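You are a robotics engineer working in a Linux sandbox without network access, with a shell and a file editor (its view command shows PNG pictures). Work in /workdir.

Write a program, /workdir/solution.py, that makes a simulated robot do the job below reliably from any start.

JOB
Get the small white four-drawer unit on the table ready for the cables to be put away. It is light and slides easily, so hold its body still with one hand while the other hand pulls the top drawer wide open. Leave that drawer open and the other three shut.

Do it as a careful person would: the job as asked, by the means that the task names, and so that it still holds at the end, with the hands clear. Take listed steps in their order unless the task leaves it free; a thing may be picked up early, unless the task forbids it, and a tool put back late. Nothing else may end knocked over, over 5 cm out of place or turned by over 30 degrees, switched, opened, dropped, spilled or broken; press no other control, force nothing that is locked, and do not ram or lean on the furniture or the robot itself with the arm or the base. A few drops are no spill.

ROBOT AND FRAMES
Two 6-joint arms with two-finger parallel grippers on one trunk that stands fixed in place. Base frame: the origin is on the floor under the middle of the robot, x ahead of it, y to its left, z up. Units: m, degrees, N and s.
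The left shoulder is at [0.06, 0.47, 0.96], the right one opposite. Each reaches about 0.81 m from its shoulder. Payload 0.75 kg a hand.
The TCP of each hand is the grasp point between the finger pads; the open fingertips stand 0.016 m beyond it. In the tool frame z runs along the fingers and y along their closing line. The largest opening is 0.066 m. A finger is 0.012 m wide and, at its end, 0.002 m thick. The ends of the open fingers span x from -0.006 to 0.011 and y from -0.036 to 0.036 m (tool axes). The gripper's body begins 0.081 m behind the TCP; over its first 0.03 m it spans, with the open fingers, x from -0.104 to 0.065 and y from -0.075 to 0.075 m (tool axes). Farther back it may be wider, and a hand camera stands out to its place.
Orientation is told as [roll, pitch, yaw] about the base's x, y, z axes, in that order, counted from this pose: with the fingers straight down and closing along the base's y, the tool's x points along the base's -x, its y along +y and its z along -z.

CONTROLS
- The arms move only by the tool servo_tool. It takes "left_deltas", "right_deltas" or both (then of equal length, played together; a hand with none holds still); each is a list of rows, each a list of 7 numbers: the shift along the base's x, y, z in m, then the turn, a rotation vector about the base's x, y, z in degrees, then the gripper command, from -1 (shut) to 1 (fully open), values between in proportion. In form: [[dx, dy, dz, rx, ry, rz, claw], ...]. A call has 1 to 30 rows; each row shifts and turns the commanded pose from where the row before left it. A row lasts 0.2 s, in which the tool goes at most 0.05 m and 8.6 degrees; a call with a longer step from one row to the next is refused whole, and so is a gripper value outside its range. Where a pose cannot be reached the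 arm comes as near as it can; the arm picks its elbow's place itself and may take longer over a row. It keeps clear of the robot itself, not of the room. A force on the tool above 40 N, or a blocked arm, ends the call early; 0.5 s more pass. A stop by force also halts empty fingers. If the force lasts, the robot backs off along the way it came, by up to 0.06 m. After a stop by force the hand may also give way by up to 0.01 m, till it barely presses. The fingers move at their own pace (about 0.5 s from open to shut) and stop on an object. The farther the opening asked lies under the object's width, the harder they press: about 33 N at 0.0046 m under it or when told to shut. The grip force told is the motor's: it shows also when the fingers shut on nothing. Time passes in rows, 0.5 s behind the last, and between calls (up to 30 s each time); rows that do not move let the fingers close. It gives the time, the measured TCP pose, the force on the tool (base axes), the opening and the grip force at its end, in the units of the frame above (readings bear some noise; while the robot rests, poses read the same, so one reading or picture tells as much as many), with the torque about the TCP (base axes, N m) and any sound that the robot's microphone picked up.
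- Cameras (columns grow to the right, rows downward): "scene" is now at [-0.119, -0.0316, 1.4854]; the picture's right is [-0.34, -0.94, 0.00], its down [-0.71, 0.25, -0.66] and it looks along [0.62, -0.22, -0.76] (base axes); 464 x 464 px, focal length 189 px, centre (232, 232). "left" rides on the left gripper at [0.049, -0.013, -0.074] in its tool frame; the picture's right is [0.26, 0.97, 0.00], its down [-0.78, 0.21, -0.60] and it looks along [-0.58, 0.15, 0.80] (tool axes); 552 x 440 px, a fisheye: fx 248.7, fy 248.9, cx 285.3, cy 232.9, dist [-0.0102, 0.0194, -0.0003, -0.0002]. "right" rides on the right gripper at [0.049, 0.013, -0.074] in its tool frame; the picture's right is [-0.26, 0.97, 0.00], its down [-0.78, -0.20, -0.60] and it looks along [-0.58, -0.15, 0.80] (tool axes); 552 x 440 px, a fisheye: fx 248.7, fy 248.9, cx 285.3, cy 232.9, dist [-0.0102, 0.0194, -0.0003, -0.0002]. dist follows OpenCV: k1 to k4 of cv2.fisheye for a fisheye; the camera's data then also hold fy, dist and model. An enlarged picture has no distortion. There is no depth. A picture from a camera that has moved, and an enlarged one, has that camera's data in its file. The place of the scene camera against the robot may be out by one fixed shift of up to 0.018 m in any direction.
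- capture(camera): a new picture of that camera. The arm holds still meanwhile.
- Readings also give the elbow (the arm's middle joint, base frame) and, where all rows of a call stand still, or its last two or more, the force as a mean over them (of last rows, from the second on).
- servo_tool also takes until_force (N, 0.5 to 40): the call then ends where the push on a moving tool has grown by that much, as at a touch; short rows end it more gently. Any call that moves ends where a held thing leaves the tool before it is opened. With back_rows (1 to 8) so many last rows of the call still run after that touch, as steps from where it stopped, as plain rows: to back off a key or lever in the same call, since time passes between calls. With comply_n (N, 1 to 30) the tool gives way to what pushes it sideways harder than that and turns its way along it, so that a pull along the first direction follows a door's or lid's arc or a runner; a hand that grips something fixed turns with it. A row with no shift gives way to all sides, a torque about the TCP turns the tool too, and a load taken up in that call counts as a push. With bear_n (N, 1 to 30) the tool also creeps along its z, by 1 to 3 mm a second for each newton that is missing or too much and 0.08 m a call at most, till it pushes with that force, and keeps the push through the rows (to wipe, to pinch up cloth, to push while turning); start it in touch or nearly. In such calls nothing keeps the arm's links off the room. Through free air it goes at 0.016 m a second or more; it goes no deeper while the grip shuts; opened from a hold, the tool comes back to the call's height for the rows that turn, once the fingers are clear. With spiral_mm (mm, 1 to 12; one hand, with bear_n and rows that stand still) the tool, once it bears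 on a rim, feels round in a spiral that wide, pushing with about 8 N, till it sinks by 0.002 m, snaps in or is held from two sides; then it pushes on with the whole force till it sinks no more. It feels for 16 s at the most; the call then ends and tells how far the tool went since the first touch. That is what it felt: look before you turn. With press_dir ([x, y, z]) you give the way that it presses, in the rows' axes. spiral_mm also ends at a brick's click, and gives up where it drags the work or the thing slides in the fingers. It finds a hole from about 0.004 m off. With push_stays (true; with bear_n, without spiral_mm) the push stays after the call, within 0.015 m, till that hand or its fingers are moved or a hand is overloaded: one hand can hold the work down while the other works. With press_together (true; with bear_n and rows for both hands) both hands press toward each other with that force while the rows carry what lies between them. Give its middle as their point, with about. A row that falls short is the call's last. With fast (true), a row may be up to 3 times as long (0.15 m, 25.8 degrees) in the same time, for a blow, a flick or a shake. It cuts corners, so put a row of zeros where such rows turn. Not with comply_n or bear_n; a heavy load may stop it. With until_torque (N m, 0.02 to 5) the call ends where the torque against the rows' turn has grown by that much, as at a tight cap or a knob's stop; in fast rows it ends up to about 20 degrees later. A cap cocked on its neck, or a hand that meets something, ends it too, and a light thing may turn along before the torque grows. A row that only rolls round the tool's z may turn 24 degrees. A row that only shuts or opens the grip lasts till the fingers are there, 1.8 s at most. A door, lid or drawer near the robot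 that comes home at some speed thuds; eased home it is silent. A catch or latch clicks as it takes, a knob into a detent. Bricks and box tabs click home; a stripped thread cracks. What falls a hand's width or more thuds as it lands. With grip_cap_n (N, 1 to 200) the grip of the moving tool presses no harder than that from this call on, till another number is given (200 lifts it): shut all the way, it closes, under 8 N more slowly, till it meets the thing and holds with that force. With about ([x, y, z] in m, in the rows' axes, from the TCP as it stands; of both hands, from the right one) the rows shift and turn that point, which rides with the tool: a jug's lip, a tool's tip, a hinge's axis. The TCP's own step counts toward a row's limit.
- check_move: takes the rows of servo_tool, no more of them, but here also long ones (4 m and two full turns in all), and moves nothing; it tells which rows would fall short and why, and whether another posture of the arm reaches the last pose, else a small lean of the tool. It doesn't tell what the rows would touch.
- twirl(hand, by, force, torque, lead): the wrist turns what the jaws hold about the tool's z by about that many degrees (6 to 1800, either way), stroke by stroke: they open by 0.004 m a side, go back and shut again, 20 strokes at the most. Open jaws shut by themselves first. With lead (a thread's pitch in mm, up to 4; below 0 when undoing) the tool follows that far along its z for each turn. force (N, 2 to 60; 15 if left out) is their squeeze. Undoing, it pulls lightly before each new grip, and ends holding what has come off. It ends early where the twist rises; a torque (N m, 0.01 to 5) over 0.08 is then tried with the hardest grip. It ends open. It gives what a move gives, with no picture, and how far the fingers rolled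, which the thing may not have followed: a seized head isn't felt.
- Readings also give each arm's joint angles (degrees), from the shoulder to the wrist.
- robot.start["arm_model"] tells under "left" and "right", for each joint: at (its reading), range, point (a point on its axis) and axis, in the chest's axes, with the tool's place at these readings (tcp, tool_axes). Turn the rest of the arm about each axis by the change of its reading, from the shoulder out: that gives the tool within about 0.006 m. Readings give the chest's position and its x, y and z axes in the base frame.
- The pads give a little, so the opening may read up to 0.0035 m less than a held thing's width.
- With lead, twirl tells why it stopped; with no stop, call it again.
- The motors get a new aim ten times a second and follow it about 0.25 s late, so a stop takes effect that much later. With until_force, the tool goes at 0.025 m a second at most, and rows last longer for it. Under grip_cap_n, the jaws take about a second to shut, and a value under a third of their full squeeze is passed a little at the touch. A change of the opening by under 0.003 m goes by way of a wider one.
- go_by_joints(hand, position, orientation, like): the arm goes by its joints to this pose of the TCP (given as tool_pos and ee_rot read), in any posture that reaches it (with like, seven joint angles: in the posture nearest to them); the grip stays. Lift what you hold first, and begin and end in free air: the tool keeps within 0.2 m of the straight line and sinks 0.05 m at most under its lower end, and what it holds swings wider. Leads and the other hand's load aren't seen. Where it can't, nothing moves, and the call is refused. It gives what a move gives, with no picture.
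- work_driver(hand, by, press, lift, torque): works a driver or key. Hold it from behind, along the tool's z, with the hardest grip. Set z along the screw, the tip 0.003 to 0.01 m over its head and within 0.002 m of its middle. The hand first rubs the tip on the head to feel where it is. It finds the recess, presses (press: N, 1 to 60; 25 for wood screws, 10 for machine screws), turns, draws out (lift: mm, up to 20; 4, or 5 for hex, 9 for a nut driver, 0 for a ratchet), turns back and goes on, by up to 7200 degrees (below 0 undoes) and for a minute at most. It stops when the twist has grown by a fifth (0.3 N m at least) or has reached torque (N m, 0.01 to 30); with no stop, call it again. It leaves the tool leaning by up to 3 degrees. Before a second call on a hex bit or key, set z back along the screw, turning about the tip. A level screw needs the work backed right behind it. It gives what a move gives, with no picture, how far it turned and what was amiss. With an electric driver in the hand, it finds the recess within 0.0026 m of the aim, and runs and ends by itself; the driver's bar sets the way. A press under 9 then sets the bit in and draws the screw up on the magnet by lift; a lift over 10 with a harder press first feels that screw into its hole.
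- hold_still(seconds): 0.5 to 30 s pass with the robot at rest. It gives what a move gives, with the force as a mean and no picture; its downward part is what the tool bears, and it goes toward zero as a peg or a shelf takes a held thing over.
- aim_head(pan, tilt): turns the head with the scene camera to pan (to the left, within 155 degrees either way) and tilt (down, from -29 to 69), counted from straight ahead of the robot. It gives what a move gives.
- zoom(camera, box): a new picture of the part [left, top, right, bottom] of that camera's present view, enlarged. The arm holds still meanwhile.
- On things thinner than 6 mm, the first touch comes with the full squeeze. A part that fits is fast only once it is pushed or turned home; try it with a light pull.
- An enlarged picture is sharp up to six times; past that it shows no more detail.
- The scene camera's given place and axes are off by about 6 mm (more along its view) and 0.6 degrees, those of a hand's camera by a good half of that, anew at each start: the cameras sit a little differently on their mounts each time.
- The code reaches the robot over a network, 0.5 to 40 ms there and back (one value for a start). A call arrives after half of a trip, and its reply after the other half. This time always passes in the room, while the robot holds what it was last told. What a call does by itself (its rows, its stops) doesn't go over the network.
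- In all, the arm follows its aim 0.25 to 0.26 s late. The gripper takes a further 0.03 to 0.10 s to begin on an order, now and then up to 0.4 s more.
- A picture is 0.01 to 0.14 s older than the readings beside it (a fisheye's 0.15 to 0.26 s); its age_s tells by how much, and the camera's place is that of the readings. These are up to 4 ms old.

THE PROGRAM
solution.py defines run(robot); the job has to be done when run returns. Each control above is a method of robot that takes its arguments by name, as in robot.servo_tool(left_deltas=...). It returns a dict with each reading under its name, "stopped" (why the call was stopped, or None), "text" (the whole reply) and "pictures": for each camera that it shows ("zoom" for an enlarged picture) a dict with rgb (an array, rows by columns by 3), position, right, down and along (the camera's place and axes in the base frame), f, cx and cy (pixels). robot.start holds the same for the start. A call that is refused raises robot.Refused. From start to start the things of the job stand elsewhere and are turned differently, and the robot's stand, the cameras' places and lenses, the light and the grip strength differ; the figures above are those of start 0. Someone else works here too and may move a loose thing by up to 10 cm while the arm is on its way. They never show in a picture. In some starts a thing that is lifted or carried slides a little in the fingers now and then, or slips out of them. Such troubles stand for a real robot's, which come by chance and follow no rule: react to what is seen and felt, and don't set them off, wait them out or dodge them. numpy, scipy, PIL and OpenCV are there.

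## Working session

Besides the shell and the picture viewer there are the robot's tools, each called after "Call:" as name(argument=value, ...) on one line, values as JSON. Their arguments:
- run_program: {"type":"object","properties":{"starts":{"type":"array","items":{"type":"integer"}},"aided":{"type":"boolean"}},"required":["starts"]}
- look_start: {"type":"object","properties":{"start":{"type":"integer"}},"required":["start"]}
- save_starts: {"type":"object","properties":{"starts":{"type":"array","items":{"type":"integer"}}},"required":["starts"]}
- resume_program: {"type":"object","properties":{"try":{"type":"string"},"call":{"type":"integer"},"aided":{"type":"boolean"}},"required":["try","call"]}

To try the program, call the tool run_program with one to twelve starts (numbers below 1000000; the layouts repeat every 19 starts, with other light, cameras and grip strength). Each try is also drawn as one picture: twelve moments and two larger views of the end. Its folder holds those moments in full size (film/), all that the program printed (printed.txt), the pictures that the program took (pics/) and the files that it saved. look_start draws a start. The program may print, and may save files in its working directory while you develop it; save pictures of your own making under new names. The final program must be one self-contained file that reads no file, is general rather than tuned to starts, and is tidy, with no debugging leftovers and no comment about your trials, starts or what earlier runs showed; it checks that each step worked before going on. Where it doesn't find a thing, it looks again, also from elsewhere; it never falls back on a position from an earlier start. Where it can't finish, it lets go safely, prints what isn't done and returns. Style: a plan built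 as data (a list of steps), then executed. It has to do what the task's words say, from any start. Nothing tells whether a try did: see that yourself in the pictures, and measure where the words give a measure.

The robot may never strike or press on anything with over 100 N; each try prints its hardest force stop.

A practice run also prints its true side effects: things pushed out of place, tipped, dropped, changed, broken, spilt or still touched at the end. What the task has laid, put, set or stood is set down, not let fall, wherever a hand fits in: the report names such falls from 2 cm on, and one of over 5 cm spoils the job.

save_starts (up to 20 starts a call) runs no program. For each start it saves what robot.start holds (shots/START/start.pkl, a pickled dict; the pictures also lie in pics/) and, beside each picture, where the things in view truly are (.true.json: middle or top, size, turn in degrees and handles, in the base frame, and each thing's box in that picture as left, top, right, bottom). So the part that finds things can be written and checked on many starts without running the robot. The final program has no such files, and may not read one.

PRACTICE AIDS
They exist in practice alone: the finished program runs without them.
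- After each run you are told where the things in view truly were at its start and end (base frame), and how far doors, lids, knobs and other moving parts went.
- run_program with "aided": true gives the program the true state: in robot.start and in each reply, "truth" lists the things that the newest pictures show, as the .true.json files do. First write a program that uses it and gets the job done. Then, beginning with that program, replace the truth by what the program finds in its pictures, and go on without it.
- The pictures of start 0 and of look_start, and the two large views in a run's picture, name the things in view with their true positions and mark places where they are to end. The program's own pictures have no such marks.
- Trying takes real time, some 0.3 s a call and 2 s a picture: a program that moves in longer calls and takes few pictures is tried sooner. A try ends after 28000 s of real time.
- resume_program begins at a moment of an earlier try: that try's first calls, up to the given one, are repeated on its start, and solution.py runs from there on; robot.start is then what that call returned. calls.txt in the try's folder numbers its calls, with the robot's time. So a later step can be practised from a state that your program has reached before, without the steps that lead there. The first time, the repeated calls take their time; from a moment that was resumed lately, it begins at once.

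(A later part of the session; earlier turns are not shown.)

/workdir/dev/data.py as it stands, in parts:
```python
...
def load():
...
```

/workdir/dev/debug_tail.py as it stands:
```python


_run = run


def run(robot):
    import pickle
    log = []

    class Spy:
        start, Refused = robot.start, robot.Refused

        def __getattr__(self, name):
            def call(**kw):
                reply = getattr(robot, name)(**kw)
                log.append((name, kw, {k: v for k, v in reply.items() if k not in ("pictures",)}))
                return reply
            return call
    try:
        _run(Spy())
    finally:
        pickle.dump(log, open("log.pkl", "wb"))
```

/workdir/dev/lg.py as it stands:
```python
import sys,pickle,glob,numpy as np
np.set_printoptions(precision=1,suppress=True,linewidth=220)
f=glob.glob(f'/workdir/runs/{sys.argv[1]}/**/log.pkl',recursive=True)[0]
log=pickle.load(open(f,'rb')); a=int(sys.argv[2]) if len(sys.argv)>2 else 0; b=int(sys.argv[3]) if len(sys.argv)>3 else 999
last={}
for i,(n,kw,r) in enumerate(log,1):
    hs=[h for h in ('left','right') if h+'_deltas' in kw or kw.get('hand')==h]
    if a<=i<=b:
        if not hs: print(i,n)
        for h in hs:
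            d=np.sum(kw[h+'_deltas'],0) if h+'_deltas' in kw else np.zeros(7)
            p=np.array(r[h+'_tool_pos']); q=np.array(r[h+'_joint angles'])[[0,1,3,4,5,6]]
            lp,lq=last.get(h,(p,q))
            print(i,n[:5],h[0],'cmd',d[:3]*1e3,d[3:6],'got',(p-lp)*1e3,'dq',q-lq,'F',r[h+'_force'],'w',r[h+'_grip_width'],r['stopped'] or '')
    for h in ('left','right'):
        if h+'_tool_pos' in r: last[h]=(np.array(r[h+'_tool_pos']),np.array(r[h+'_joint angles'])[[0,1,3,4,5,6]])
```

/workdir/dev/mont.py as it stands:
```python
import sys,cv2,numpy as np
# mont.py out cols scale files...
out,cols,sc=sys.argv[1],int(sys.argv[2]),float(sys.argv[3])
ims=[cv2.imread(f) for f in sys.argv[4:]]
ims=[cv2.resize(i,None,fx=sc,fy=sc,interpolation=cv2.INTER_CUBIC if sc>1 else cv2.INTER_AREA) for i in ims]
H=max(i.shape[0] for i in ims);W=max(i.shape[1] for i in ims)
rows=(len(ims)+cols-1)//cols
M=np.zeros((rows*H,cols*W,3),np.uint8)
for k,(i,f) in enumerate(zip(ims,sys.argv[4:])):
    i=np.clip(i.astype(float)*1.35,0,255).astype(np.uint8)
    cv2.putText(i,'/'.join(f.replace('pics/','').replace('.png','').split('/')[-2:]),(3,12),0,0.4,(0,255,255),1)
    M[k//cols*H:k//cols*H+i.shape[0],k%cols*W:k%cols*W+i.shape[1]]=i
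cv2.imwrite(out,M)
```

```bash
cd /workdir && python3 dev/lg.py 011_start24 12 41 | grep -v -e hold_ -e capture; python3 - <<'EOF'
import pickle
log=pickle.load(open('/workdir/runs/011_start24/log.pkl','rb'))
for i in (12,15,16,17): 
    r=log[i][2]; print(i+1,log[i][0],r.get('left_tool_pos'),r.get('left_ee_rot'),r.get('left_joint angles'),r.get('left_mean force'),r.get('left_ft_torque'))
EOF
python3 dev/lg.py 009_start5 12 15; ls runs/011_start24/film; python3 dev/mont.py dev/m2.png 3 1.2 $(ls runs/011_start24/pics/*_right.png | tail -1) $(ls runs/009_start5/pics/*_right.png | sed -n 3p) $(ls runs/011_start24/film/* | sed -n 9p)
```

```text
13 servo l cmd [ 335.1 -392.4  -97. ] [-14.9 -43.6 -34.3] got [ 333.2 -389.8 -107.4] dq [ 30.3  71.3 -69.3   0.7 -47.   -4.9] F [-25.1, 18.8, -9.5] w 0.0 
14 servo l cmd [-2.3  1.1 37.4] [-2.  -2.9 -0.2] got [-1.1 -0.7 39.7] dq [ 0.1  0.1 -6.1  0.2  2.3 -0.4] F [-18.1, 13.6, -6.5] w 0.0 
17 servo l cmd [  3.9   4.5 -64.5] [1.1 1.3 0.8] got [  4.    0.8 -81.4] dq [ -0.1  -4.4  22.9  -0.8 -15.8   0.6] F [-11.9, 8.4, -5.7] w 0.0 stopped in row 5 (left hand): the force on the tool passed its limit at 40 N (the readings are from after the stop); the commanded pose is now the measured one
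18 servo r cmd [-20.6 -27.4  11.7] [ 0.3 -1.2 -0.2] got [-18.7 -26.    3.9] dq [-2.9 -3.5  6.2 -2.5  2.9 -0.3] F [11.2, 4.4, -9.5] w 0.0657 
19 servo r cmd [ -1.9  -0.9 220.2] [ 0.3 -1.  -0. ] got [  1.5  -0.8 216.5] dq [  0.  -30.1 -14.5 -25.5 -32.6  38.9] F [2.4, -0.2, -8.3] w 0.0657 
20 go_by r cmd [0. 0. 0.] [0. 0. 0.] got [-143.7 -254.5  -36.1] dq [ -18.7   -9.7  -23.1 -121.5   69.1 -137.6] F [2.0, 1.5, -6.2] w 0.0657 
21 servo l cmd [-4.2  1.7 66.3] [-0.4 -0.3 -0.3] got [-0.9 -0.3 39.7] dq [  0.    9.3 -26.5   0.4  19.2  -0.5] F [3.3, -2.3, -5.2] w 0.0 
22 servo l cmd [-2.2  0.2 21.3] [-1.2 -1.8  0.2] got [-0.4 -0.2 26.8] dq [ 0.1 -1.7 -0.4  0.  -1.   0. ] F [4.3, -2.8, -4.3] w 0.0 
23 servo l cmd [-336.5  389.8   62.6] [15.1 47.4 33.3] got [-336.   390.    89.8] dq [-30.8 -75.3  79.3   0.2  43.1   4.9] F [12.5, -2.1, 8.5] w 0.0 
25 zoom
13 servo_tool [0.6313, 0.0606, 1.0395] [-0.1, -45.6, -35.4] [35.6, 50.5, 0.0, 25.1, -0.1, 58.8, 0.2] None [-0.07, -0.24, 0.05]
16 capture None None None None None
17 servo_tool [0.6344, 0.0606, 1.0007] [0.5, -46.9, -35.6] [35.6, 47.0, 0.0, 39.9, -0.6, 46.2, 0.4] None [-0.26, -0.28, 0.01]
18 servo_tool [0.6344, 0.0605, 1.0009] [0.5, -46.9, -35.6] [35.6, 47.0, 0.0, 39.9, -0.6, 46.2, 0.4] None [-0.23, -0.26, -0.01]
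12 servo l cmd [ 324.  -396.7  -89.3] [-14.5 -47.4 -33.9] got [ 319.1 -391.9  -94.6] dq [ 32.2  63.8 -57.7  -1.1 -55.   -4.6] F [-27.4, 20.0, -10.3] w 0.0 
13 servo l cmd [  4.9  -4.8 -39.7] [ 0.1  0.2 -0.1] got [  5.6  -6.1 -33.5] dq [ 0.1  1.2  4.4  0.  -6.1 -0.3] F [6.1, -3.6, 7.9] w 0.0 
14 servo l cmd [0. 0. 0.] [0. 0. 0.] got [  2.7  -2.7 -14. ] dq [ 0.  -0.9  5.7  0.  -7.4 -0.1] F [20.9, -15.1, 18.4] w 0.0 
15 hold_still
00_0s.png
01_5s.png
02_5s.png
03_11s.png
04_17s.png
05_26s.png
06_26s.png
07_31s.png
08_37s.png
09_43s.png
10_43s.png
11_44s.png
```

View /workdir/dev/m2.png

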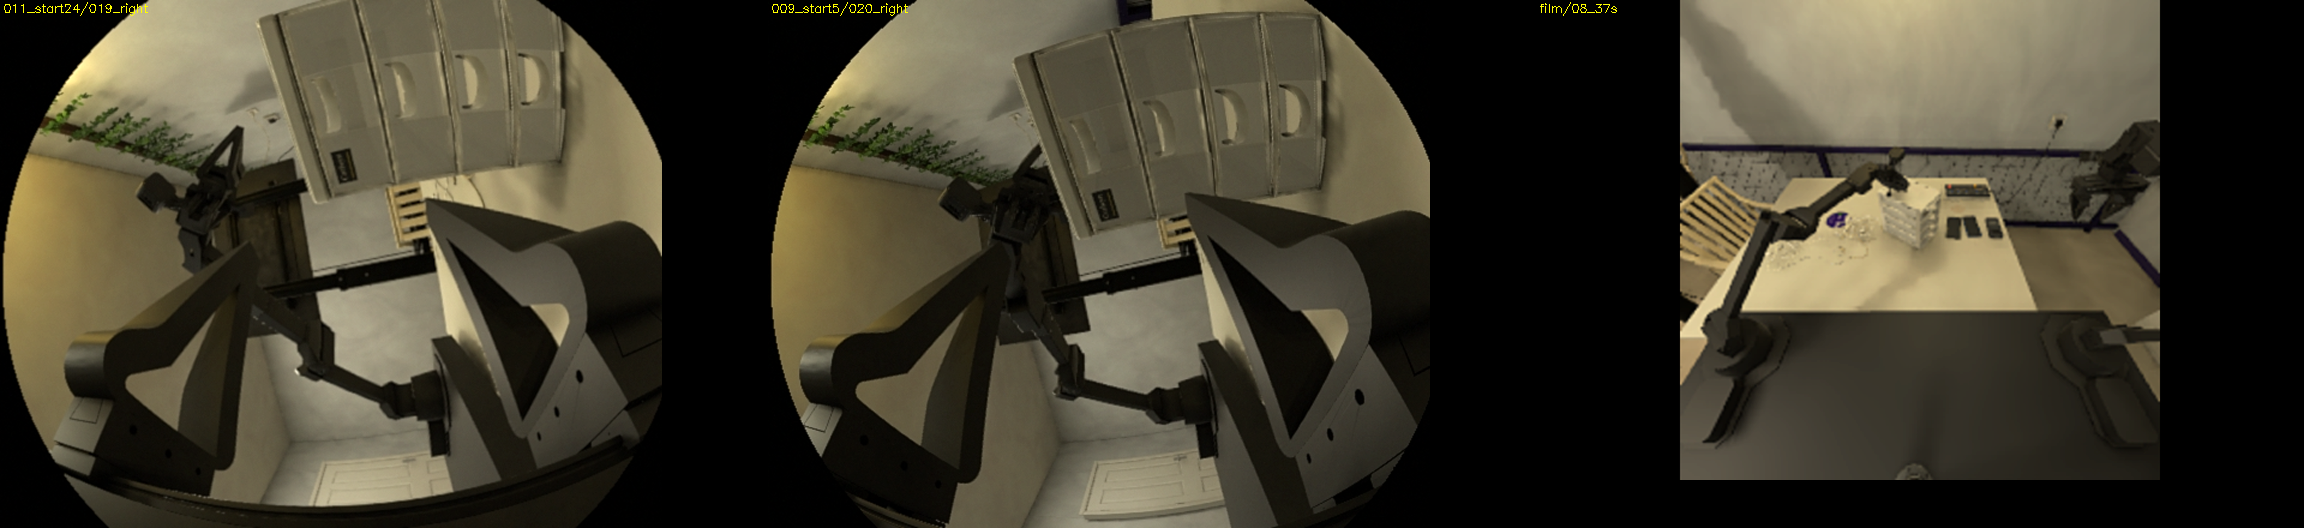

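```bash
cd /workdir && cat build.sh && wc -l src/*.py && cat src/00_head.py src/10_geom.py src/20_model.py
```

```text
cd /workdir && cat src/[0-9]*.py $([ "$1" = debug ] && echo dev/debug_tail.py) > solution.py && python3 -m py_compile solution.py && rm -rf __pycache__
    5 src/00_head.py
   41 src/10_geom.py
  106 src/20_model.py
  189 src/30_vision.py
  135 src/40_plan.py
  122 src/50_move.py
  195 src/60_job.py
  793 total
"""Holds the small drawer unit down with one hand and pulls its top drawer wide open with the other.

The scene camera finds the unit, the pulling hand's camera finds the top drawer's front, and the
job is carried out as the list of steps in PLAN.
"""
import cv2
import numpy as np
from scipy import ndimage
from scipy.spatial.transform import Rotation

UP = np.array([0.0, 0.0, 1.0])
FINGERS_DOWN = np.diag([-1.0, 1.0, -1.0])


# ---------------------------------------------------------------- geometry

def normed(v):
    return np.asarray(v, float) / np.linalg.norm(v, axis=-1, keepdims=True)


def turn(rotvec):
    """The rotation matrix of a rotation vector in degrees."""
    return Rotation.from_rotvec(np.radians(rotvec)).as_matrix()


def turn_between(old, new):
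    """The rotation vector, in degrees, that takes one orientation to another."""
    return np.degrees(Rotation.from_matrix(new @ old.T).as_rotvec())


class Pose:
    """A frame: its origin and its axes (as columns)."""

    def __init__(self, origin, axes):
        self.origin, self.axes = np.asarray(origin, float), np.asarray(axes, float)

    def to_base(self, points):
        return np.asarray(points) @ self.axes.T + self.origin

    def from_base(self, points):
        return (np.asarray(points) - self.origin) @ self.axes

    def moved(self, shift=(0, 0, 0), rotvec=(0, 0, 0), about=None):
        about = self.origin if about is None else about
        rotation = turn(rotvec)
        return Pose(about + rotation @ (self.origin - about) + shift, rotation @ self.axes)


# ---------------------------------------------------------------- the drawer unit's shape
# The unit's frame: origin on the table under its middle, x out of its front, z up.

TABLE_Z = 0.75
HALF_DEPTH, HALF_WIDTH, HEIGHT = 0.110, 0.076, 0.229
PITCH = 0.0525                               # from one drawer to the next
TRAVEL = 0.15                                # of a drawer, from shut to its stop
HANDLE = np.array([0.128, 0.0, 0.194])       # the tip of the top drawer's handle
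LABEL = np.array([0.114, -0.0482, 0.196])    # the middle of the dark label on the top drawer
LABEL_HALF = np.array([0.0014, 0.0139, 0.0073])
EDGE, DARK_LINE, SHADED_EDGE = range(3)


def line(start, end, kind, normal, darker=(0, 0, 0)):
    """A line on the unit, seen from the side of `normal`; a shaded edge is darker toward `darker`."""
    return start, end, kind, normal, darker


class Lines:
    """Lines cut into short pieces, as arrays."""

    def __init__(self, lines, piece, on_unit=True):
        self.on_unit, rows = on_unit, []
        for start, end, *look in lines:
            cuts = np.linspace(start, end, 1 + max(1, round(np.linalg.norm(np.subtract(end, start)) / piece)))
            rows += [(a, b, *look) for a, b in zip(cuts, cuts[1:])]
        self.start, self.end, self.kind, self.normal, self.darker = (np.array(c) for c in zip(*rows))
        self.middle = (self.start + self.end) / 2


def rectangle(x, y, z):
    """The four sides of a level rectangle, without its corners, each with its outward direction."""
    for s in (-1, 1):
        yield [0.007 - x, s * y, z], [x - 0.007, s * y, z], np.array([0, s, 0])
        yield [s * x, 0.007 - y, z], [s * x, y - 0.007, z], np.array([s, 0, 0])


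def rim_lines():
    """The far outline of the top and the shadow inside its rim."""
    return ([line(a, b, EDGE, 0.2 * UP - out) for a, b, out in rectangle(0.1094, 0.0764, HEIGHT)]
            + [line(a, b, DARK_LINE, 0.4 * UP - out) for a, b, out in rectangle(0.1002, 0.069, 0.2275)])


def wall_lines():
    """The cap, the posts and the rails."""
    lines = [line(a, b, SHADED_EDGE, out, out - UP) for a, b, out in rectangle(0.1107, 0.0756, 0.2234)]
    for s in (-1, 1):
        y, out = s * 0.0756, [0, s, 0]
        lines += [line([-0.1, y, 0.214], [0.1, y, 0.214], EDGE, out)]
        lines += [line([-0.08, y, z], [0.08, y, z], SHADED_EDGE, out, -UP) for z in 0.171 - PITCH * np.arange(4)]
        for e in (-1, 1):
            lines += [line([e * 0.0877, y, 0.03], [e * 0.0877, y, 0.21], EDGE, out),
                      line([e * 0.1084, y, 0.03], [e * 0.1084, y, 0.21], EDGE, [e, s, 0])]
    return lines


def label_lines():
    corners = LABEL + LABEL_HALF * [[-1, -1, 1], [1, 1, 1], [1, 1, -1], [-1, -1, -1], [-1, -1, 1]]
    return [line(a, b, SHADED_EDGE, [1, -0.1, 0], LABEL - (a + b) / 2) for a, b in zip(corners, corners[1:])]


def gap_lines():
    """The dark gaps over the upper drawers."""
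    return [line([0.1105, -0.068, z], [0.1105, 0.068, z], DARK_LINE, [1, 0, 0]) for z in 0.2135 - PITCH * np.arange(2)]


def front_outline():
    return ([line([0.11, -0.066, 0.2265], [0.11, 0.066, 0.2265], EDGE, [1, 0, 0])]
            + [line([0.107, y, 0.06], [0.107, y, 0.21], EDGE, [1, 0, 0]) for y in (-0.075, 0.075)])


def handle_lines():
    angles = np.radians(np.linspace(-70, 70, 6))
    rim = np.c_[0.107 + 0.021 * np.cos(angles), 0.02 * np.sin(angles), 0.2025 - 0.0045 * np.cos(angles)]
    return [line(a - k * PITCH * UP, b - k * PITCH * UP, EDGE, UP) for k in range(4) for a, b in zip(rim, rim[1:])]


TOP = Lines(rim_lines(), 0.006)
BODY = Lines(rim_lines() + wall_lines(), 0.025)
FRONT_MARKS = Lines(handle_lines() + label_lines(), 0.01)
LABEL_ONLY = Lines(label_lines(), 0.008)
FRONT_COARSE = Lines(label_lines() + gap_lines(), 0.015)
FRONT = Lines(label_lines() + gap_lines() + front_outline(), 0.015)


# ---------------------------------------------------------------- the fingers' shape
# In the tool's frame, for the finger on the +y side of a shut hand.

FULL_OPENING = 0.066
FINGERTIP = np.array([0.004, 0.0, 0.016])    # the middle of its end
FINGERTIP_HALF_WIDTH = 0.005
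FINGER_OUTLINE = np.array([[0.014, 0.017, -0.014], [0.0089, 0.0005, 0.016], [-0.0007, 0, 0.0148], [-0.015, 0.004, -0.024]])
FINGER_BASE = np.array([[-0.025, 0.007, -0.05], [0.018, 0.04, -0.05]])


def on_both_fingers(points, opening):
    return [(points + [0, opening / 2, 0]) * [1, side, 1] for side in (-1, 1)]


def finger_lines(opening):
    """The outline of the fingers' ends, as the hand's camera sees it."""
    return Lines([line(a, b, SHADED_EDGE, UP, outline.mean(axis=0) - (a + b) / 2)
                  for outline in on_both_fingers(FINGER_OUTLINE, opening) for a, b in zip(outline, outline[1:])],
                 0.006, on_unit=False)
```

```bash
cd /workdir && cat src/30_vision.py
```

```text
# ---------------------------------------------------------------- seeing

class View:
    """One picture, in log brightness, with its camera."""

    def __init__(self, picture):
        self.picture = picture
        self.camera = Pose(picture["position"], np.array([picture[k] for k in ("right", "down", "along")]).T)
        self.grey = cv2.GaussianBlur(np.log(picture["rgb"].mean(axis=2, dtype=np.float32) + 8), (0, 0), 0.6)
        self.covered = np.zeros(self.grey.shape, bool)

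    def cover(self, points, margin):
        """Marks the outline of these points as hiding whatever lies in line with it."""
        mask = np.zeros(self.grey.shape, np.uint8)
        hull = cv2.convexHull(np.clip(self.pixels(points), -5000, 5000).astype(np.int32))
        cv2.polylines(cv2.fillConvexPoly(mask, hull, 1), [hull], True, 1, 2 * margin)
        self.covered |= mask > 0

    def hide_fingers(self, tool, opening):
        for finger in on_both_fingers(np.r_[FINGER_OUTLINE, FINGER_BASE], opening):
            self.cover(tool.to_base(finger), 6)

    def is_clear(self, points):
        """Which points lie in the picture and aren't covered."""
        uv, size = self.pixels(points), np.array(self.grey.shape[::-1])
        col, row = np.moveaxis(np.clip(uv, 0, size - 1).astype(int), -1, 0)
        in_lens = normed(self.camera.from_base(points))[..., 2] > 0.52
        return ((uv > 5) & (uv < size - 5)).all(axis=-1) & in_lens & ~self.covered[row, col]

    def pixels(self, points):
        pic, p = self.picture, self.camera.from_base(points)
        if pic.get("model") == "fisheye":
            radius = np.hypot(p[..., 0], p[..., 1]) + 1e-9
            angle = np.arctan2(radius, p[..., 2])
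            scale = angle * np.polyval([*pic["dist"][::-1], 1.0], angle ** 2) / radius
        else:
            scale = 1 / np.maximum(p[..., 2], 1e-3)
        return p[..., :2] * scale[..., None] * [pic["f"], pic.get("fy", pic["f"])] + [pic["cx"], pic["cy"]]

    def sample(self, points):
        uv = self.pixels(points) - 0.5
        return ndimage.map_coordinates(self.grey, [uv[..., 1], uv[..., 0]], order=1, mode="nearest")

    def shows(self, lines, unit):
        """Which pieces face the camera, lie in the picture and aren't behind the unit's body."""
        if not lines.on_unit:
            return np.ones(len(lines.middle), bool)
        rays = unit.from_base(self.camera.origin) - lines.middle
        facing = (normed(rays) * normed(lines.normal)).sum(axis=1) > 0.12
        along = lines.middle[:, None] + normed(rays)[:, None] * np.linspace(0, 0.2, 40)[:, None]
        inside = np.abs(along - UP * HEIGHT / 2) < [HALF_DEPTH - 0.004, HALF_WIDTH - 0.002, HEIGHT / 2 - 0.004]
        return facing & self.is_clear(unit.to_base(lines.middle)) & ~inside.all(axis=2).any(axis=1)

    def measure(self, lines, unit, reach):
        """Looks up to `reach` to both sides of each piece for what it should look like.

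        Gives the directions looked along, the offsets of the best matches and their strengths.
        """
        step = 0.0004
        start, end = unit.to_base(lines.start), unit.to_base(lines.end)
        across = normed(np.cross(end - start, self.camera.origin - (start + end) / 2))
        across[(across * (lines.darker @ unit.axes.T)).sum(axis=1) < 0] *= -1
        margin = 12
        offsets = np.arange(-round(reach / step) - margin, round(reach / step) + margin + 1) * step
        points = np.linspace(start, end, 14, axis=1)[:, 1:-1, None] + across[:, None, None] * offsets[:, None]
        profile = self.sample(points).mean(axis=1)
        slope = ndimage.gaussian_filter1d(profile, 2.0, order=1) * 5
        dip = ndimage.gaussian_filter1d(profile, 7.0) - ndimage.gaussian_filter1d(profile, 2.0)
        response = np.choose(lines.kind[:, None], [np.abs(slope), 2 * dip, -slope])
        response, offsets = response[:, margin:-margin], offsets[margin:-margin]
        peaks = response == ndimage.maximum_filter1d(response, 3)
        peaks[:, [0, -1]] = False
        best = np.argmax(peaks * response * (1 - 0.6 * (offsets / reach) ** 2), axis=1)
        return across, offsets[best], (peaks * response)[np.arange(len(best)), best]

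    def fit(self, lines, unit, reaches, sigmas, contrast=0.04):
        """Moves the unit's pose till the lines lie on the picture's.

        `sigmas` tell how freely it shifts (m) and turns (degrees), by base axes. Gives the pose
        and the share of the visible pieces that were found in their places.
        """
        pivot = unit.to_base(lines.middle.mean(axis=0))
        sigmas, total, guess = np.array(sigmas), np.zeros(6), unit
        for reach in reaches:
            seen = self.shows(lines, unit)
            across, offset, strength = self.measure(lines, unit, reach)
            arm = unit.to_base(lines.middle) - pivot - total[:3]
            jacobian = np.c_[across, np.radians(np.cross(arm, across))]
            trust = seen * np.clip(strength / (2 * contrast), 0, 1)
            change = np.zeros(6)
            for spread in reach * np.array([1, 0.6, 0.4, 0.25, 0.25]):
                weight = trust / (1 + ((offset - jacobian @ change) / spread) ** 2) ** 2 / 0.001 ** 2
                change = np.linalg.solve(jacobian.T * weight @ jacobian + np.diag(sigmas ** -2.0),
                                         jacobian.T * weight @ offset - total / sigmas ** 2)
            total += change
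            unit = guess.moved(total[:3], total[3:], pivot)
        found = seen & (strength > contrast) & (np.abs(offset - jacobian @ change) < 0.0015)
        return unit, found.sum() / max(seen.sum(), min(len(seen), 20))


def top_candidates(view, count=10):
    """Poses at which the picture, flattened at the height of the unit's top, shows such a rectangle."""
    cell, corner = 0.002, np.array([0.05, -0.6, TABLE_Z + HEIGHT])
    ys, xs = np.mgrid[0:600, 0:450] * cell
    flat = cv2.GaussianBlur(view.sample(corner + np.dstack([xs, ys, 0 * xs])), (0, 0), 0.6)
    dy, dx = np.gradient(flat)
    size = np.hypot(dx, dy) + 1e-6
    doubled = (dx + 1j * dy) ** 2 / size / (size + 0.015)
    fields = [cv2.GaussianBlur(f.astype(np.float32), (0, 0), 1.2) for f in (doubled.real, doubled.imag)]
    headings = np.arange(0, 180, 2.0)
    scores = []
    for heading in headings:
        axes = turn(UP * heading)
        col, row = (np.round(TOP.middle @ axes.T / cell).astype(int) + 70).T[:2]
        run = (TOP.end - TOP.start) @ axes.T
        wanted = -np.exp(2j * np.arctan2(run[:, 1], run[:, 0]))
        score = 0
        for field, part in zip(fields, (wanted.real, wanted.imag)):
            kernel = np.zeros((141, 141), np.float32)
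            np.add.at(kernel, (row, col), part)
            score = score + cv2.filter2D(field, -1, kernel, borderType=cv2.BORDER_CONSTANT)
        scores.append(score)
    best, heading = np.max(scores, axis=0), headings[np.argmax(scores, axis=0)]
    rows, cols = np.nonzero(best == ndimage.maximum_filter(best, 7))
    order = np.argsort(-best[rows, cols])[:count]
    return [Pose([corner[0] + c * cell, corner[1] + r * cell, TABLE_Z], turn(UP * heading[r, c]))
            for r, c in zip(rows[order], cols[order])]


def fit_body(view, guess):
    return view.fit(BODY, guess, [0.006, 0.004, 0.003, 0.003], [0.02, 0.02, 0.01, 0.5, 0.5, 5])


def settle_body(view, guess):
    """Fits the body from several sides, since its many parallel lines can catch a single fit."""
    best = fit_body(view, guess)
    sight = normed(guess.to_base(UP * HEIGHT) - view.camera.origin)
    for _ in range(3):
        unit, share = best
        nudges = [0.007 * unit.axes[:, 0], 0.007 * unit.axes[:, 1], 0.02 * sight]
        tries = [unit.moved(s * nudge) for nudge in nudges for s in (-1, 1)]
        tries += [unit.moved(rotvec=s * 2 * UP) for s in (-1, 1)]
        best = max([best] + [fit_body(view, t) for t in tries], key=lambda fit: fit[1])
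        if best[1] < share + 0.02:
            break
    return best


def front_evidence(view, unit):
    """Above 0 where the handles and the label show in their places, below 0 where they fail to."""
    _, _, strength = view.measure(FRONT_MARKS, unit, 0.002)
    return float((np.minimum(strength, 0.2) - 0.1)[view.shows(FRONT_MARKS, unit)].sum())


def label_contrast(view, unit, shifts):
    """How much darker than its surround the label's place is, with the unit moved by each of the shifts."""
    grid = np.array([[0, a, b] for a in np.linspace(-1, 1, 5) for b in (-1, 0, 1) if b or abs(a) == 1])
    inner = unit.to_base(LABEL + grid * (LABEL_HALF - 0.0025)) + shifts[:, None]
    outer = unit.to_base(LABEL + grid * (LABEL_HALF + 0.0035)) + shifts[:, None]
    contrast = np.sort(view.sample(outer) - view.sample(inner), axis=1)[:, :8].mean(axis=1)
    return contrast * view.is_clear(inner).all(axis=1)


def fit_label(view, guess):
    return view.fit(LABEL_ONLY, guess, [0.005, 0.003, 0.002], [0.01] * 3 + [0.01] * 3, contrast=0.15)


def fit_front(view, guess):
    """The pose of the unit's front in a hand camera's picture, from a guess that has the label in its place."""
    sigmas = [0.015, 0.015, 0.015, 3, 3, 3]
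    unit, _ = view.fit(FRONT_COARSE, guess, [0.005, 0.004, 0.003], sigmas, contrast=0.08)
    return view.fit(FRONT, unit, [0.004, 0.003, 0.002], sigmas, contrast=0.05)


def find_label(view, guess, reach):
    """Poses near the guess that put the label on a dark patch of its shape."""
    steps = np.arange(-reach, reach + 0.001, 0.003)
    shifts = np.stack(np.meshgrid(steps[::2], steps, steps, indexing="ij"), axis=-1) @ guess.axes.T
    contrast = label_contrast(view, guess, shifts.reshape(-1, 3)).reshape(shifts.shape[:3])
    peaks = (contrast == ndimage.maximum_filter(contrast, 3)) & (contrast > 0.15)
    fits = [fit_label(view, guess.moved(shift)) for shift in shifts[peaks][np.argsort(-contrast[peaks])[:6]]]
    return [pose for pose, share in sorted(fits, key=lambda fit: -fit[1]) if share > 0.7]


def find_front(view, guess, reach):
    fits = [fit_front(view, pose) for pose in find_label(view, guess, reach)]
    return max(fits, key=lambda fit: fit[1], default=(guess, 0.0))
```

```bash
cd /workdir && cat src/40_plan.py src/50_move.py
```

```text
# ---------------------------------------------------------------- choosing hands and postures

HANDS = ("left", "right")
GRIP_DEPTH = 0.0095      # how far the fingertips reach over the handle, short of the drawer's lip
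STAND_OFF = 0.13         # of the pulling hand from the handle, for its first look
BACK_OFF = 0.05          # of the pulling hand from the open drawer
HOVER = 0.07             # of the holding hand over the top
SAFE_Z = 1.16            # a hand at this height passes over the unit, however it is turned
MAST = np.array([-0.12, 0.0])


class ArmModel:
    """The joint angles that give a tool pose, with the elbow up."""

    def __init__(self, start, hand):
        model = start["arm_model"][hand]
        points = np.array(model["point"])
        upper, fore = points[3] - points[1], points[5] - points[3]
        self.shoulder = points[1] + start["chest position"]
        self.upper, self.fore = np.linalg.norm(upper), np.linalg.norm(fore)
        self.hand = np.linalg.norm(model["tcp"] - points[5])
        self.kink = model["at"][3] - np.degrees(np.arccos(normed(upper) @ normed(fore)))
        self.sense = np.sign(model["axis"][0][2])
        self.low, self.high = np.array(model["range"]).T

    def wrist(self, pose):
        return pose.to_base([0, 0, -self.hand])

    def pose(self, joints):
        azimuth, roll, spin = self.sense * joints[[0, 4, 6]]
        upper = turn(UP * azimuth) @ turn([0, joints[1] + self.kink, 0])
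        fore = turn(UP * azimuth) @ turn([0, joints[1] + joints[3], 0])
        axes = fore @ turn(UP * roll) @ turn([0, joints[5], 0]) @ turn(UP * spin)
        return Pose(self.shoulder + (self.upper * upper + self.fore * fore + self.hand * axes) @ UP, axes)

    def joints(self, pose, flipped):
        """`flipped` picks one of the wrist's two postures."""
        x, y, z = self.wrist(pose) - self.shoulder
        span = np.clip(np.linalg.norm([x, y, z]), 0.05, self.upper + self.fore - 0.001)
        azimuth, lean = np.degrees([np.arctan2(y, x), np.arctan2(np.hypot(x, y), z)])
        inner = [np.degrees(np.arccos((a * a + span * span - b * b) / (2 * a * span)))
                 for a, b in ((self.upper, self.fore), (self.fore, self.upper))]
        shoulder, fore = lean - inner[0] - self.kink, lean + inner[1]
        rest = (turn(UP * azimuth) @ turn([0, fore, 0])).T @ pose.axes
        roll, pitch, spin = np.degrees([np.arctan2(rest[1, 2], rest[0, 2]), np.arccos(np.clip(rest[2, 2], -1, 1)),
                                        np.arctan2(rest[2, 1], -rest[2, 0])])
        if flipped:
            roll, pitch, spin = roll % 360 - 180, -pitch, spin % 360 - 180
        return np.array([self.sense * azimuth, shoulder, 0, fore - shoulder, self.sense * roll, pitch, self.sense * spin])

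    def strain(self, poses, flipped):
        """How awkward it is to pass through these poses in one posture: 0 is easy, infinity impossible."""
        path = np.array([self.joints(pose, flipped) for pose in poses])
        wrists = np.array([self.wrist(pose) for pose in poses])
        spans = np.linalg.norm(wrists - self.shoulder, axis=1)
        room = np.array([np.minimum(path - self.low, self.high - path)[:, self.high > self.low].min() / 20,
                         (np.abs(path[:, 5]).min() - 5) / 20,
                         (self.upper + self.fore - spans.max()) / 0.06,
                         (spans.min() - 0.12) / 0.1,
                         (np.linalg.norm(wrists[:, :2] - MAST, axis=1).min() - 0.16) / 0.1])
        if room.min() < 0.1 or np.abs(np.diff(path, axis=0)).max() > 90:
            return np.inf
        return (np.maximum(1 - room, 0) ** 2).sum()


class Pull:
    """A way to pull: the hand pinches the handle from above and below, `swing` degrees round from straight ahead."""

    def __init__(self, hand, swing, roll, flipped):
        self.hand, self.swing, self.roll, self.flipped = hand, swing, roll, flipped

    def grip(self, unit, back=0.0, out=0.0):
        """The tool's pose on the handle, or `back` from it along the fingers, with the drawer `out` by that much."""
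        along = turn(UP * self.swing) @ [-1, 0, 0]
        axes = np.column_stack([np.cross(self.roll * UP, along), self.roll * UP, along])
        corner = FINGERTIP_HALF_WIDTH * abs(along[1])
        tip = HANDLE + [out - GRIP_DEPTH + corner, -0.003 * along[1], 0]
        return Pose(unit.to_base(tip - axes @ FINGERTIP - back * along), unit.axes @ axes)

    def viewpoint(self, unit, out=0.0):
        return self.grip(unit, back=BACK_OFF * min(out / 0.04, 1), out=max(out, STAND_OFF))

    def path(self, unit):
        look, end = self.viewpoint(unit), self.grip(unit, BACK_OFF, TRAVEL)
        return ([lifted(look), look] + [self.grip(unit, 0, out) for out in np.linspace(0, TRAVEL, 4)] + [end, lifted(end)])


class Hold:
    """A way to hold: the shut fingertips press on the top at `spot`, leaning `lean` degrees from the shoulder."""

    flipped = False

    def __init__(self, hand, shoulder, spot, lean):
        self.hand, self.shoulder, self.spot, self.lean = hand, shoulder, spot, lean

    def touch(self, unit, above=0.0):
        tip = unit.to_base([*self.spot, HEIGHT + above])
        azimuth = np.degrees(np.arctan2(*(tip - self.shoulder)[1::-1]))
        axes = turn(UP * azimuth) @ turn([0, -self.lean, 0]) @ FINGERS_DOWN
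        return Pose(tip - axes @ FINGERTIP, axes)

    def path(self, unit):
        return [self.touch(unit, above) for above in (HOVER, 0.0)]


def lifted(pose):
    return pose.moved(UP * (SAFE_Z - pose.origin[2]))


def best_pull(model, hand, unit):
    ways = [Pull(hand, swing, roll, flipped)
            for swing in range(-55, 56, 5) for roll in (-1, 1) for flipped in (False, True) if swing * roll >= 0]
    costs = [model.strain(way.path(unit), way.flipped) + (way.swing / 45) ** 2 for way in ways]
    return min(costs), ways[int(np.argmin(costs))]


def best_hold(model, hand, unit):
    ways = [Hold(hand, model.shoulder, (x, y), lean)
            for x in (-0.06, -0.04, -0.02, 0, 0.03, 0.06) for y in (-0.03, 0, 0.03) for lean in (0, 15, 30, 40, 48)]
    costs = [model.strain(way.path(unit), way.flipped) + (way.lean / 48) ** 4
             + np.sum(((np.add(way.spot, [0.02, 0])) / [0.1, 0.06]) ** 2) for way in ways]
    return min(costs), ways[int(np.argmin(costs))]


def best_ways(models, unit):
    """The easiest pair of a pull and a hold, or None if the arms can't do both."""
    pairs = []
    for puller, holder in (HANDS, HANDS[::-1]):
        pull_cost, pull = best_pull(models[puller], puller, unit)
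        hold_cost, hold = best_hold(models[holder], holder, unit)
        pairs.append((pull_cost + hold_cost, pull, hold))
    cost, pull, hold = min(pairs, key=lambda pair: pair[0])
    return (pull, hold) if cost < np.inf else None


# ---------------------------------------------------------------- moving

PLAY = np.array([0.2, 1.0, 0.0, 0.5, 0.2, 0.25, 0.2])    # degrees by which friction makes each joint trail its aim


class Setback(Exception):
    """A step didn't work."""


def step_between(old, new):
    return np.r_[new.origin - old.origin, turn_between(old.axes, new.axes)]


class Rig:
    """The robot with its latest readings."""

    def __init__(self, robot):
        self.robot, self.now = robot, robot.start
        self.arms = {hand: Arm(self, hand) for hand in HANDS}

    def call(self, control, **arguments):
        try:
            reply = getattr(self.robot, control)(**arguments)
        except self.robot.Refused as refusal:
            raise Setback(f"{control} was refused: {refusal}") from None
        if "left_tool_pos" in reply:
            self.now = reply
        return reply

    def scene_view(self, point, half_angle):
        """An enlarged picture round a point, from the head as it stands."""
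        whole = View(self.call("capture", camera="scene")["pictures"]["scene"])
        half, size = half_angle * whole.picture["f"], np.array(whole.grey.shape[::-1])
        middle = np.clip(whole.pixels(np.asarray(point)), half, size - half)
        box = np.round(np.r_[middle - half, middle + half]).astype(int).tolist()
        return View(self.call("zoom", camera="scene", box=box)["pictures"]["zoom"])


class Arm:
    """One arm with its hand and camera."""

    def __init__(self, rig, hand):
        self.rig, self.hand, self.model = rig, hand, ArmModel(rig.robot.start, hand)
        self.opening = FULL_OPENING
        self.lead = np.zeros(7)                # how far each joint's aim is ahead of it
        self.mount = (np.zeros(3), 0.0)        # the camera's offset on its mount, and how surely it is known

    def reading(self, name):
        return self.rig.now.get(f"{self.hand}_{name}")

    def tool(self):
        axes = Rotation.from_euler("xyz", self.reading("ee_rot"), degrees=True).as_matrix() @ FINGERS_DOWN
        return Pose(self.reading("tool_pos"), axes)

    def joints(self, pose=None):
        return self.model.joints(pose or self.tool(), self.reading("joint angles")[5] < 0)

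    def play(self, steps, **options):
        """Runs steps of a shift and a turn as rows, with the present opening."""
        rows = []
        for step in steps:
            parts = 1 + int(max(np.linalg.norm(step[:3]) / 0.045, np.linalg.norm(step[3:]) / 8))
            rows += [[*(step / parts).tolist(), 2 * self.opening / FULL_OPENING - 1]] * parts
        for first in range(0, len(rows), 30):
            reply = self.rig.call("servo_tool", **{f"{self.hand}_deltas": rows[first:first + 30]}, **options)
            if reply["stopped"]:
                raise Setback(f"the {self.hand} hand was stopped: {reply['stopped']}")

    def set_opening(self, opening):
        self.opening = opening
        self.play(np.zeros((4, 6)))

    def glide(self, target, pace):
        """Goes straight to the target at `pace` metres a row, aiming each joint ahead by its play."""
        start = self.tool()
        step = step_between(start, target)
        count = 1 + int(max(np.linalg.norm(step[:3]) / pace, np.linalg.norm(step[3:]) / 6))
        last = self.joints()
        aims = [self.model.pose(last + self.lead)]
        for part in np.arange(1, count + 1) / count:
            joints = self.joints(start.moved(step[:3] * part, step[3:] * part))
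            self.lead = np.clip(self.lead + 10 * (joints - last), -PLAY, PLAY)
            aims.append(self.model.pose(joints + self.lead))
            last = joints
        self.play([step_between(old, new) for old, new in zip(aims, aims[1:])])
        self.lead = np.clip(last + self.lead - self.joints(), -PLAY, PLAY)
        return np.linalg.norm(target.origin - self.tool().origin)

    def move(self, target, pace=0.025, within=0.02):
        """Glides to the target, and again till the tool is `within` that distance of it."""
        for _ in range(4):
            miss = self.glide(target, pace)
            if miss < within:
                return
        if miss > within + 0.01:
            raise Setback(f"the {self.hand} hand stays {miss:.3f} m short of its aim")

    def swing_to(self, target, flipped):
        """Goes by the joints, through free air, into the posture that was planned for the target."""
        joints = self.model.joints(target, flipped)
        self.lead = PLAY * np.sign(joints - self.reading("joint angles"))
        orientation = Rotation.from_matrix(target.axes @ FINGERS_DOWN).as_euler("xyz", degrees=True)
        reply = self.rig.call("go_by_joints", hand=self.hand, position=target.origin.tolist(),
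                              orientation=orientation.tolist(), like=joints.tolist())
        if reply["stopped"] or np.linalg.norm(target.origin - self.tool().origin) > 0.05:
            raise Setback(f"the {self.hand} hand didn't get to its place ({reply['stopped']})")

    def view(self):
        """A picture from the hand at rest, with the camera's place corrected by where the fingers show in it."""
        self.rig.call("hold_still", seconds=0.5)
        view = View(self.rig.call("capture", camera=self.hand)["pictures"][self.hand])
        tool, width = self.tool(), self.reading("grip_width")
        if self.opening == FULL_OPENING:
            shown, share = view.fit(finger_lines(width), tool, [0.008, 0.005, 0.003, 0.002],
                                    [0.004] * 3 + [0.01] * 3, contrast=0.15)
            if share > max(self.mount[1], 0.6):
                self.mount = (-tool.from_base(shown.origin), share)
        view.camera = view.camera.moved(tool.axes @ self.mount[0])
        view.hide_fingers(tool, width)
        return view
```

```bash
cd /workdir && cat src/60_job.py dev/debug_tail.py
```

```text
# ---------------------------------------------------------------- the job

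HOLD_FORCE = 12
GRIP_OPENING = 0.027             # passes over the handle and under the drawer's lip
HANDLE_WIDTHS = (0.005, 0.016)   # what the grip reads on the handle
PULL_TO = 0.145                  # just short of the drawer's stop
WIDE_OPEN = 0.13
LOOKOUTS = [(0, 47, 0.45), (22, 47, 0.55), (-22, 47, 0.55), (0, 35, 0.55)]    # the head's pan and tilt, the hands' y


def heading(unit):
    return np.degrees(np.arctan2(unit.axes[1, 0], unit.axes[0, 0]))


def upright(unit):
    """The unit standing level on the table, with its top where this pose has it."""
    return Pose([*unit.to_base(UP * HEIGHT)[:2], TABLE_Z], turn(UP * heading(unit)))


def alike(a, b, distance, degrees):
    """Whether two poses of the unit have its handle in the same place and its front the same way."""
    return (np.linalg.norm(a.to_base(HANDLE) - b.to_base(HANDLE)) < distance
            and abs((heading(a) - heading(b) + 180) % 360 - 180) < degrees)


class Job:
    """What is known so far, and the steps."""

    def __init__(self, robot):
        self.rig = Rig(robot)
        self.sightings = []        # each pose in which the scene camera found the unit
        self.bare_ends = []        # those at which the hand then saw no drawer front
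        self.unit = None           # where the unit stands
        self.front = None          # the same, as the pulling hand sees it, but moving with the top drawer
        self.out = 0.0             # how far the top drawer is open
        self.deeper = 0.0          # added to the grip's depth after a miss
        self.pull = self.hold = self.puller = self.holder = None

    def see_front(self, reach):
        """Looks for the top drawer's front near where it was last seen."""
        view = self.puller.view()
        if self.out < 0.004:
            front, share = find_front(view, self.front, reach)
            front = front if share > 0.7 else None
        else:
            front = next(iter(find_label(view, self.front, reach)), None)
            share = -1
        if front is None:
            raise Setback("the top drawer's front isn't where it was expected")
        print("%.2f" % share, end=" ")  # DEBUG
        return front

    def check_unmoved(self):
        front = self.see_front(0.021)
        if not alike(front, self.front, 0.012, 5):
            raise Setback("the unit has moved")
        self.front = front

    def check_hold(self):
        height = self.holder.tool().origin[2] - self.hold.touch(self.unit).origin[2]
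        if abs(height) > 0.02 or not self.holder.reading("still pressing with"):
            raise Setback("the holding hand doesn't press on the unit's top")

    def check_grip(self):
        width = self.puller.reading("grip_width")
        print("w%.0f" % (width * 1e4), end=" ")  # DEBUG
        if not HANDLE_WIDTHS[0] < width < HANDLE_WIDTHS[1]:
            self.deeper += 0.002 if width <= HANDLE_WIDTHS[0] else -0.002
            raise Setback(f"the fingers aren't on the handle: they read {width:.3f} m")

    def park(self, arm, y=0.45):
        """Draws a hand back from whatever it is at, and takes it up and aside with the fingers down."""
        if arm is self.puller and arm.opening == 0:
            arm.set_opening(GRIP_OPENING)
        tool = arm.tool()
        rise = TABLE_Z + HEIGHT + HOVER - tool.to_base(FINGERTIP)[2]
        place = Pose([0.30, y if arm.hand == "left" else -y, 1.14], FINGERS_DOWN)
        if tool.axes[2, 2] < -0.5:
            if rise > 0.03:
                arm.move(tool.moved(rise * UP), 0.01, within=0.015)
            arm.move(place, 0.04, within=0.03)
        else:
            if rise > 0:
                arm.move(tool.moved(-0.03 * tool.axes[:, 2]), 0.01)
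            arm.move(lifted(arm.tool()), within=0.03)
            arm.swing_to(place, False)

    def clear_hands(self, y=0.45):
        for arm in sorted(self.rig.arms.values(), key=lambda arm: arm is not self.puller):
            self.park(arm, y)

    def find_unit(self):
        for pan, tilt, y in LOOKOUTS:
            self.clear_hands(y)
            self.rig.call("aim_head", pan=pan, tilt=tilt)
            view = self.rig.scene_view(turn(UP * pan) @ [0.47, 0, 0.87], 0.48)
            unit, _ = max((fit_body(view, guess) for guess in top_candidates(view)), key=lambda fit: fit[1])
            middle = unit.to_base(UP * HEIGHT / 2)
            view = self.rig.scene_view(middle, 0.21 / np.linalg.norm(middle - view.camera.origin))
            unit, share = settle_body(view, unit)
            if share > 0.6:
                break
        else:
            raise Setback("the drawer unit isn't to be seen")
        ends = [unit, unit.moved(rotvec=unit.axes[:, 2] * 180)]
        ends.sort(key=lambda end: (sum(alike(upright(end), bare, 0.03, 10) for bare in self.bare_ends),
                                   -front_evidence(view, end)))
        models = {hand: arm.model for hand, arm in self.rig.arms.items()}
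        for end in map(upright, ends):
            ways = best_ways(models, end)
            if ways:
                self.unit, (self.pull, self.hold) = end, ways
                self.puller, self.holder = (self.rig.arms[way.hand] for way in ways)
                print("unit", end.origin[:2].round(3), "%.1f %.2f" % (heading(end), share), self.pull.hand, self.pull.swing, self.pull.roll, self.hold.spot, self.hold.lean)  # DEBUG
                return
        raise Setback("the arms can't both reach the unit")

    def face_drawer(self):
        sighting = self.unit
        seen_twice = any(alike(sighting, earlier, 0.01, 2) for earlier in self.sightings)
        self.sightings.append(sighting)
        viewpoint = self.pull.viewpoint(sighting, self.out)
        self.puller.set_opening(FULL_OPENING)
        self.puller.swing_to(lifted(viewpoint), self.pull.flipped)
        self.puller.move(viewpoint, within=0.01)
        self.front = expected = sighting.moved(self.out * sighting.axes[:, 0])
        self.bare_ends.append(sighting)
        self.front = self.see_front(0.051)
        self.bare_ends.pop()
        if not (seen_twice or alike(self.front, expected, 0.045, 6)):
            raise Setback("the unit no longer stands as the scene camera saw it")
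        self.unit = sighting.moved((self.front.to_base(HANDLE) - expected.to_base(HANDLE)) * [1, 1, 0])

    def hold_body(self):
        self.holder.opening = 0.0
        self.holder.move(self.hold.touch(self.unit, HOVER))
        self.check_unmoved()
        self.holder.move(self.hold.touch(self.unit, 0.025), 0.015, within=0.012)
        self.holder.play(np.zeros((18, 6)), bear_n=HOLD_FORCE, push_stays=True, press_dir=[0, 0, -1])
        self.check_hold()
        self.check_unmoved()

    def grip_handle(self):
        for back in (0.06, 0.025, 0.025):
            self.puller.move(self.pull.grip(self.front, back), 0.012, within=0.003)
            self.front = self.see_front(0.015)
            miss = self.pull.grip(self.front, 0.025).origin - self.puller.tool().origin
            if np.linalg.norm(miss) < 0.004:
                break
        self.puller.set_opening(GRIP_OPENING)
        target = self.pull.grip(self.front, -self.deeper)
        self.puller.glide(target, 0.005)
        print("miss", ((self.puller.tool().origin - target.origin) @ self.unit.axes * 1000).round(1), end=' ')  # DEBUG
        self.puller.view()  # DEBUG
        self.puller.set_opening(0.0)
        self.check_grip()
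        self.puller.view()  # DEBUG

    def pull_drawer(self):
        start, first, way = self.puller.tool(), self.out, self.unit.axes[:, 0]
        front = self.front
        for out in np.linspace(first, PULL_TO, 4)[1:]:
            self.check_hold()
            self.puller.glide(start.moved((out - first) * way), 0.005)
            self.check_grip()
            self.out = first + (self.puller.tool().origin - start.origin) @ way
            self.front = front.moved((self.out - first) * way)
        self.check_hold()
        self.puller.view()  # DEBUG

    def release_handle(self):
        self.puller.set_opening(GRIP_OPENING)
        tool = self.puller.tool()
        self.puller.glide(tool.moved(-0.03 * tool.axes[:, 2]), 0.006)
        self.puller.set_opening(FULL_OPENING)
        front = self.see_front(0.015)
        self.out += (front.to_base(HANDLE) - self.front.to_base(HANDLE)) @ self.unit.axes[:, 0]
        self.front = front
        print("out %.0f" % (self.out * 1000))  # DEBUG

    def release_body(self):
        self.holder.move(self.hold.touch(self.unit, HOVER), 0.01)


def run(robot):
    job = Job(robot)
    try:
        for step in (job.find_unit, job.face_drawer, job.hold_body, job.grip_handle, job.pull_drawer, job.release_handle, job.release_body):
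            step()
    except Setback as s:
        print("SETBACK", s)
    job.clear_hands()
    job.rig.scene_view(job.unit.to_base([0.07, 0, 0.12]), 0.35)


_run = run


def run(robot):
    import pickle
    log = []

    class Spy:
        start, Refused = robot.start, robot.Refused

        def __getattr__(self, name):
            def call(**kw):
                reply = getattr(robot, name)(**kw)
                log.append((name, kw, {k: v for k, v in reply.items() if k not in ("pictures",)}))
                return reply
            return call
    try:
        _run(Spy())
    finally:
        pickle.dump(log, open("log.pkl", "wb"))
```

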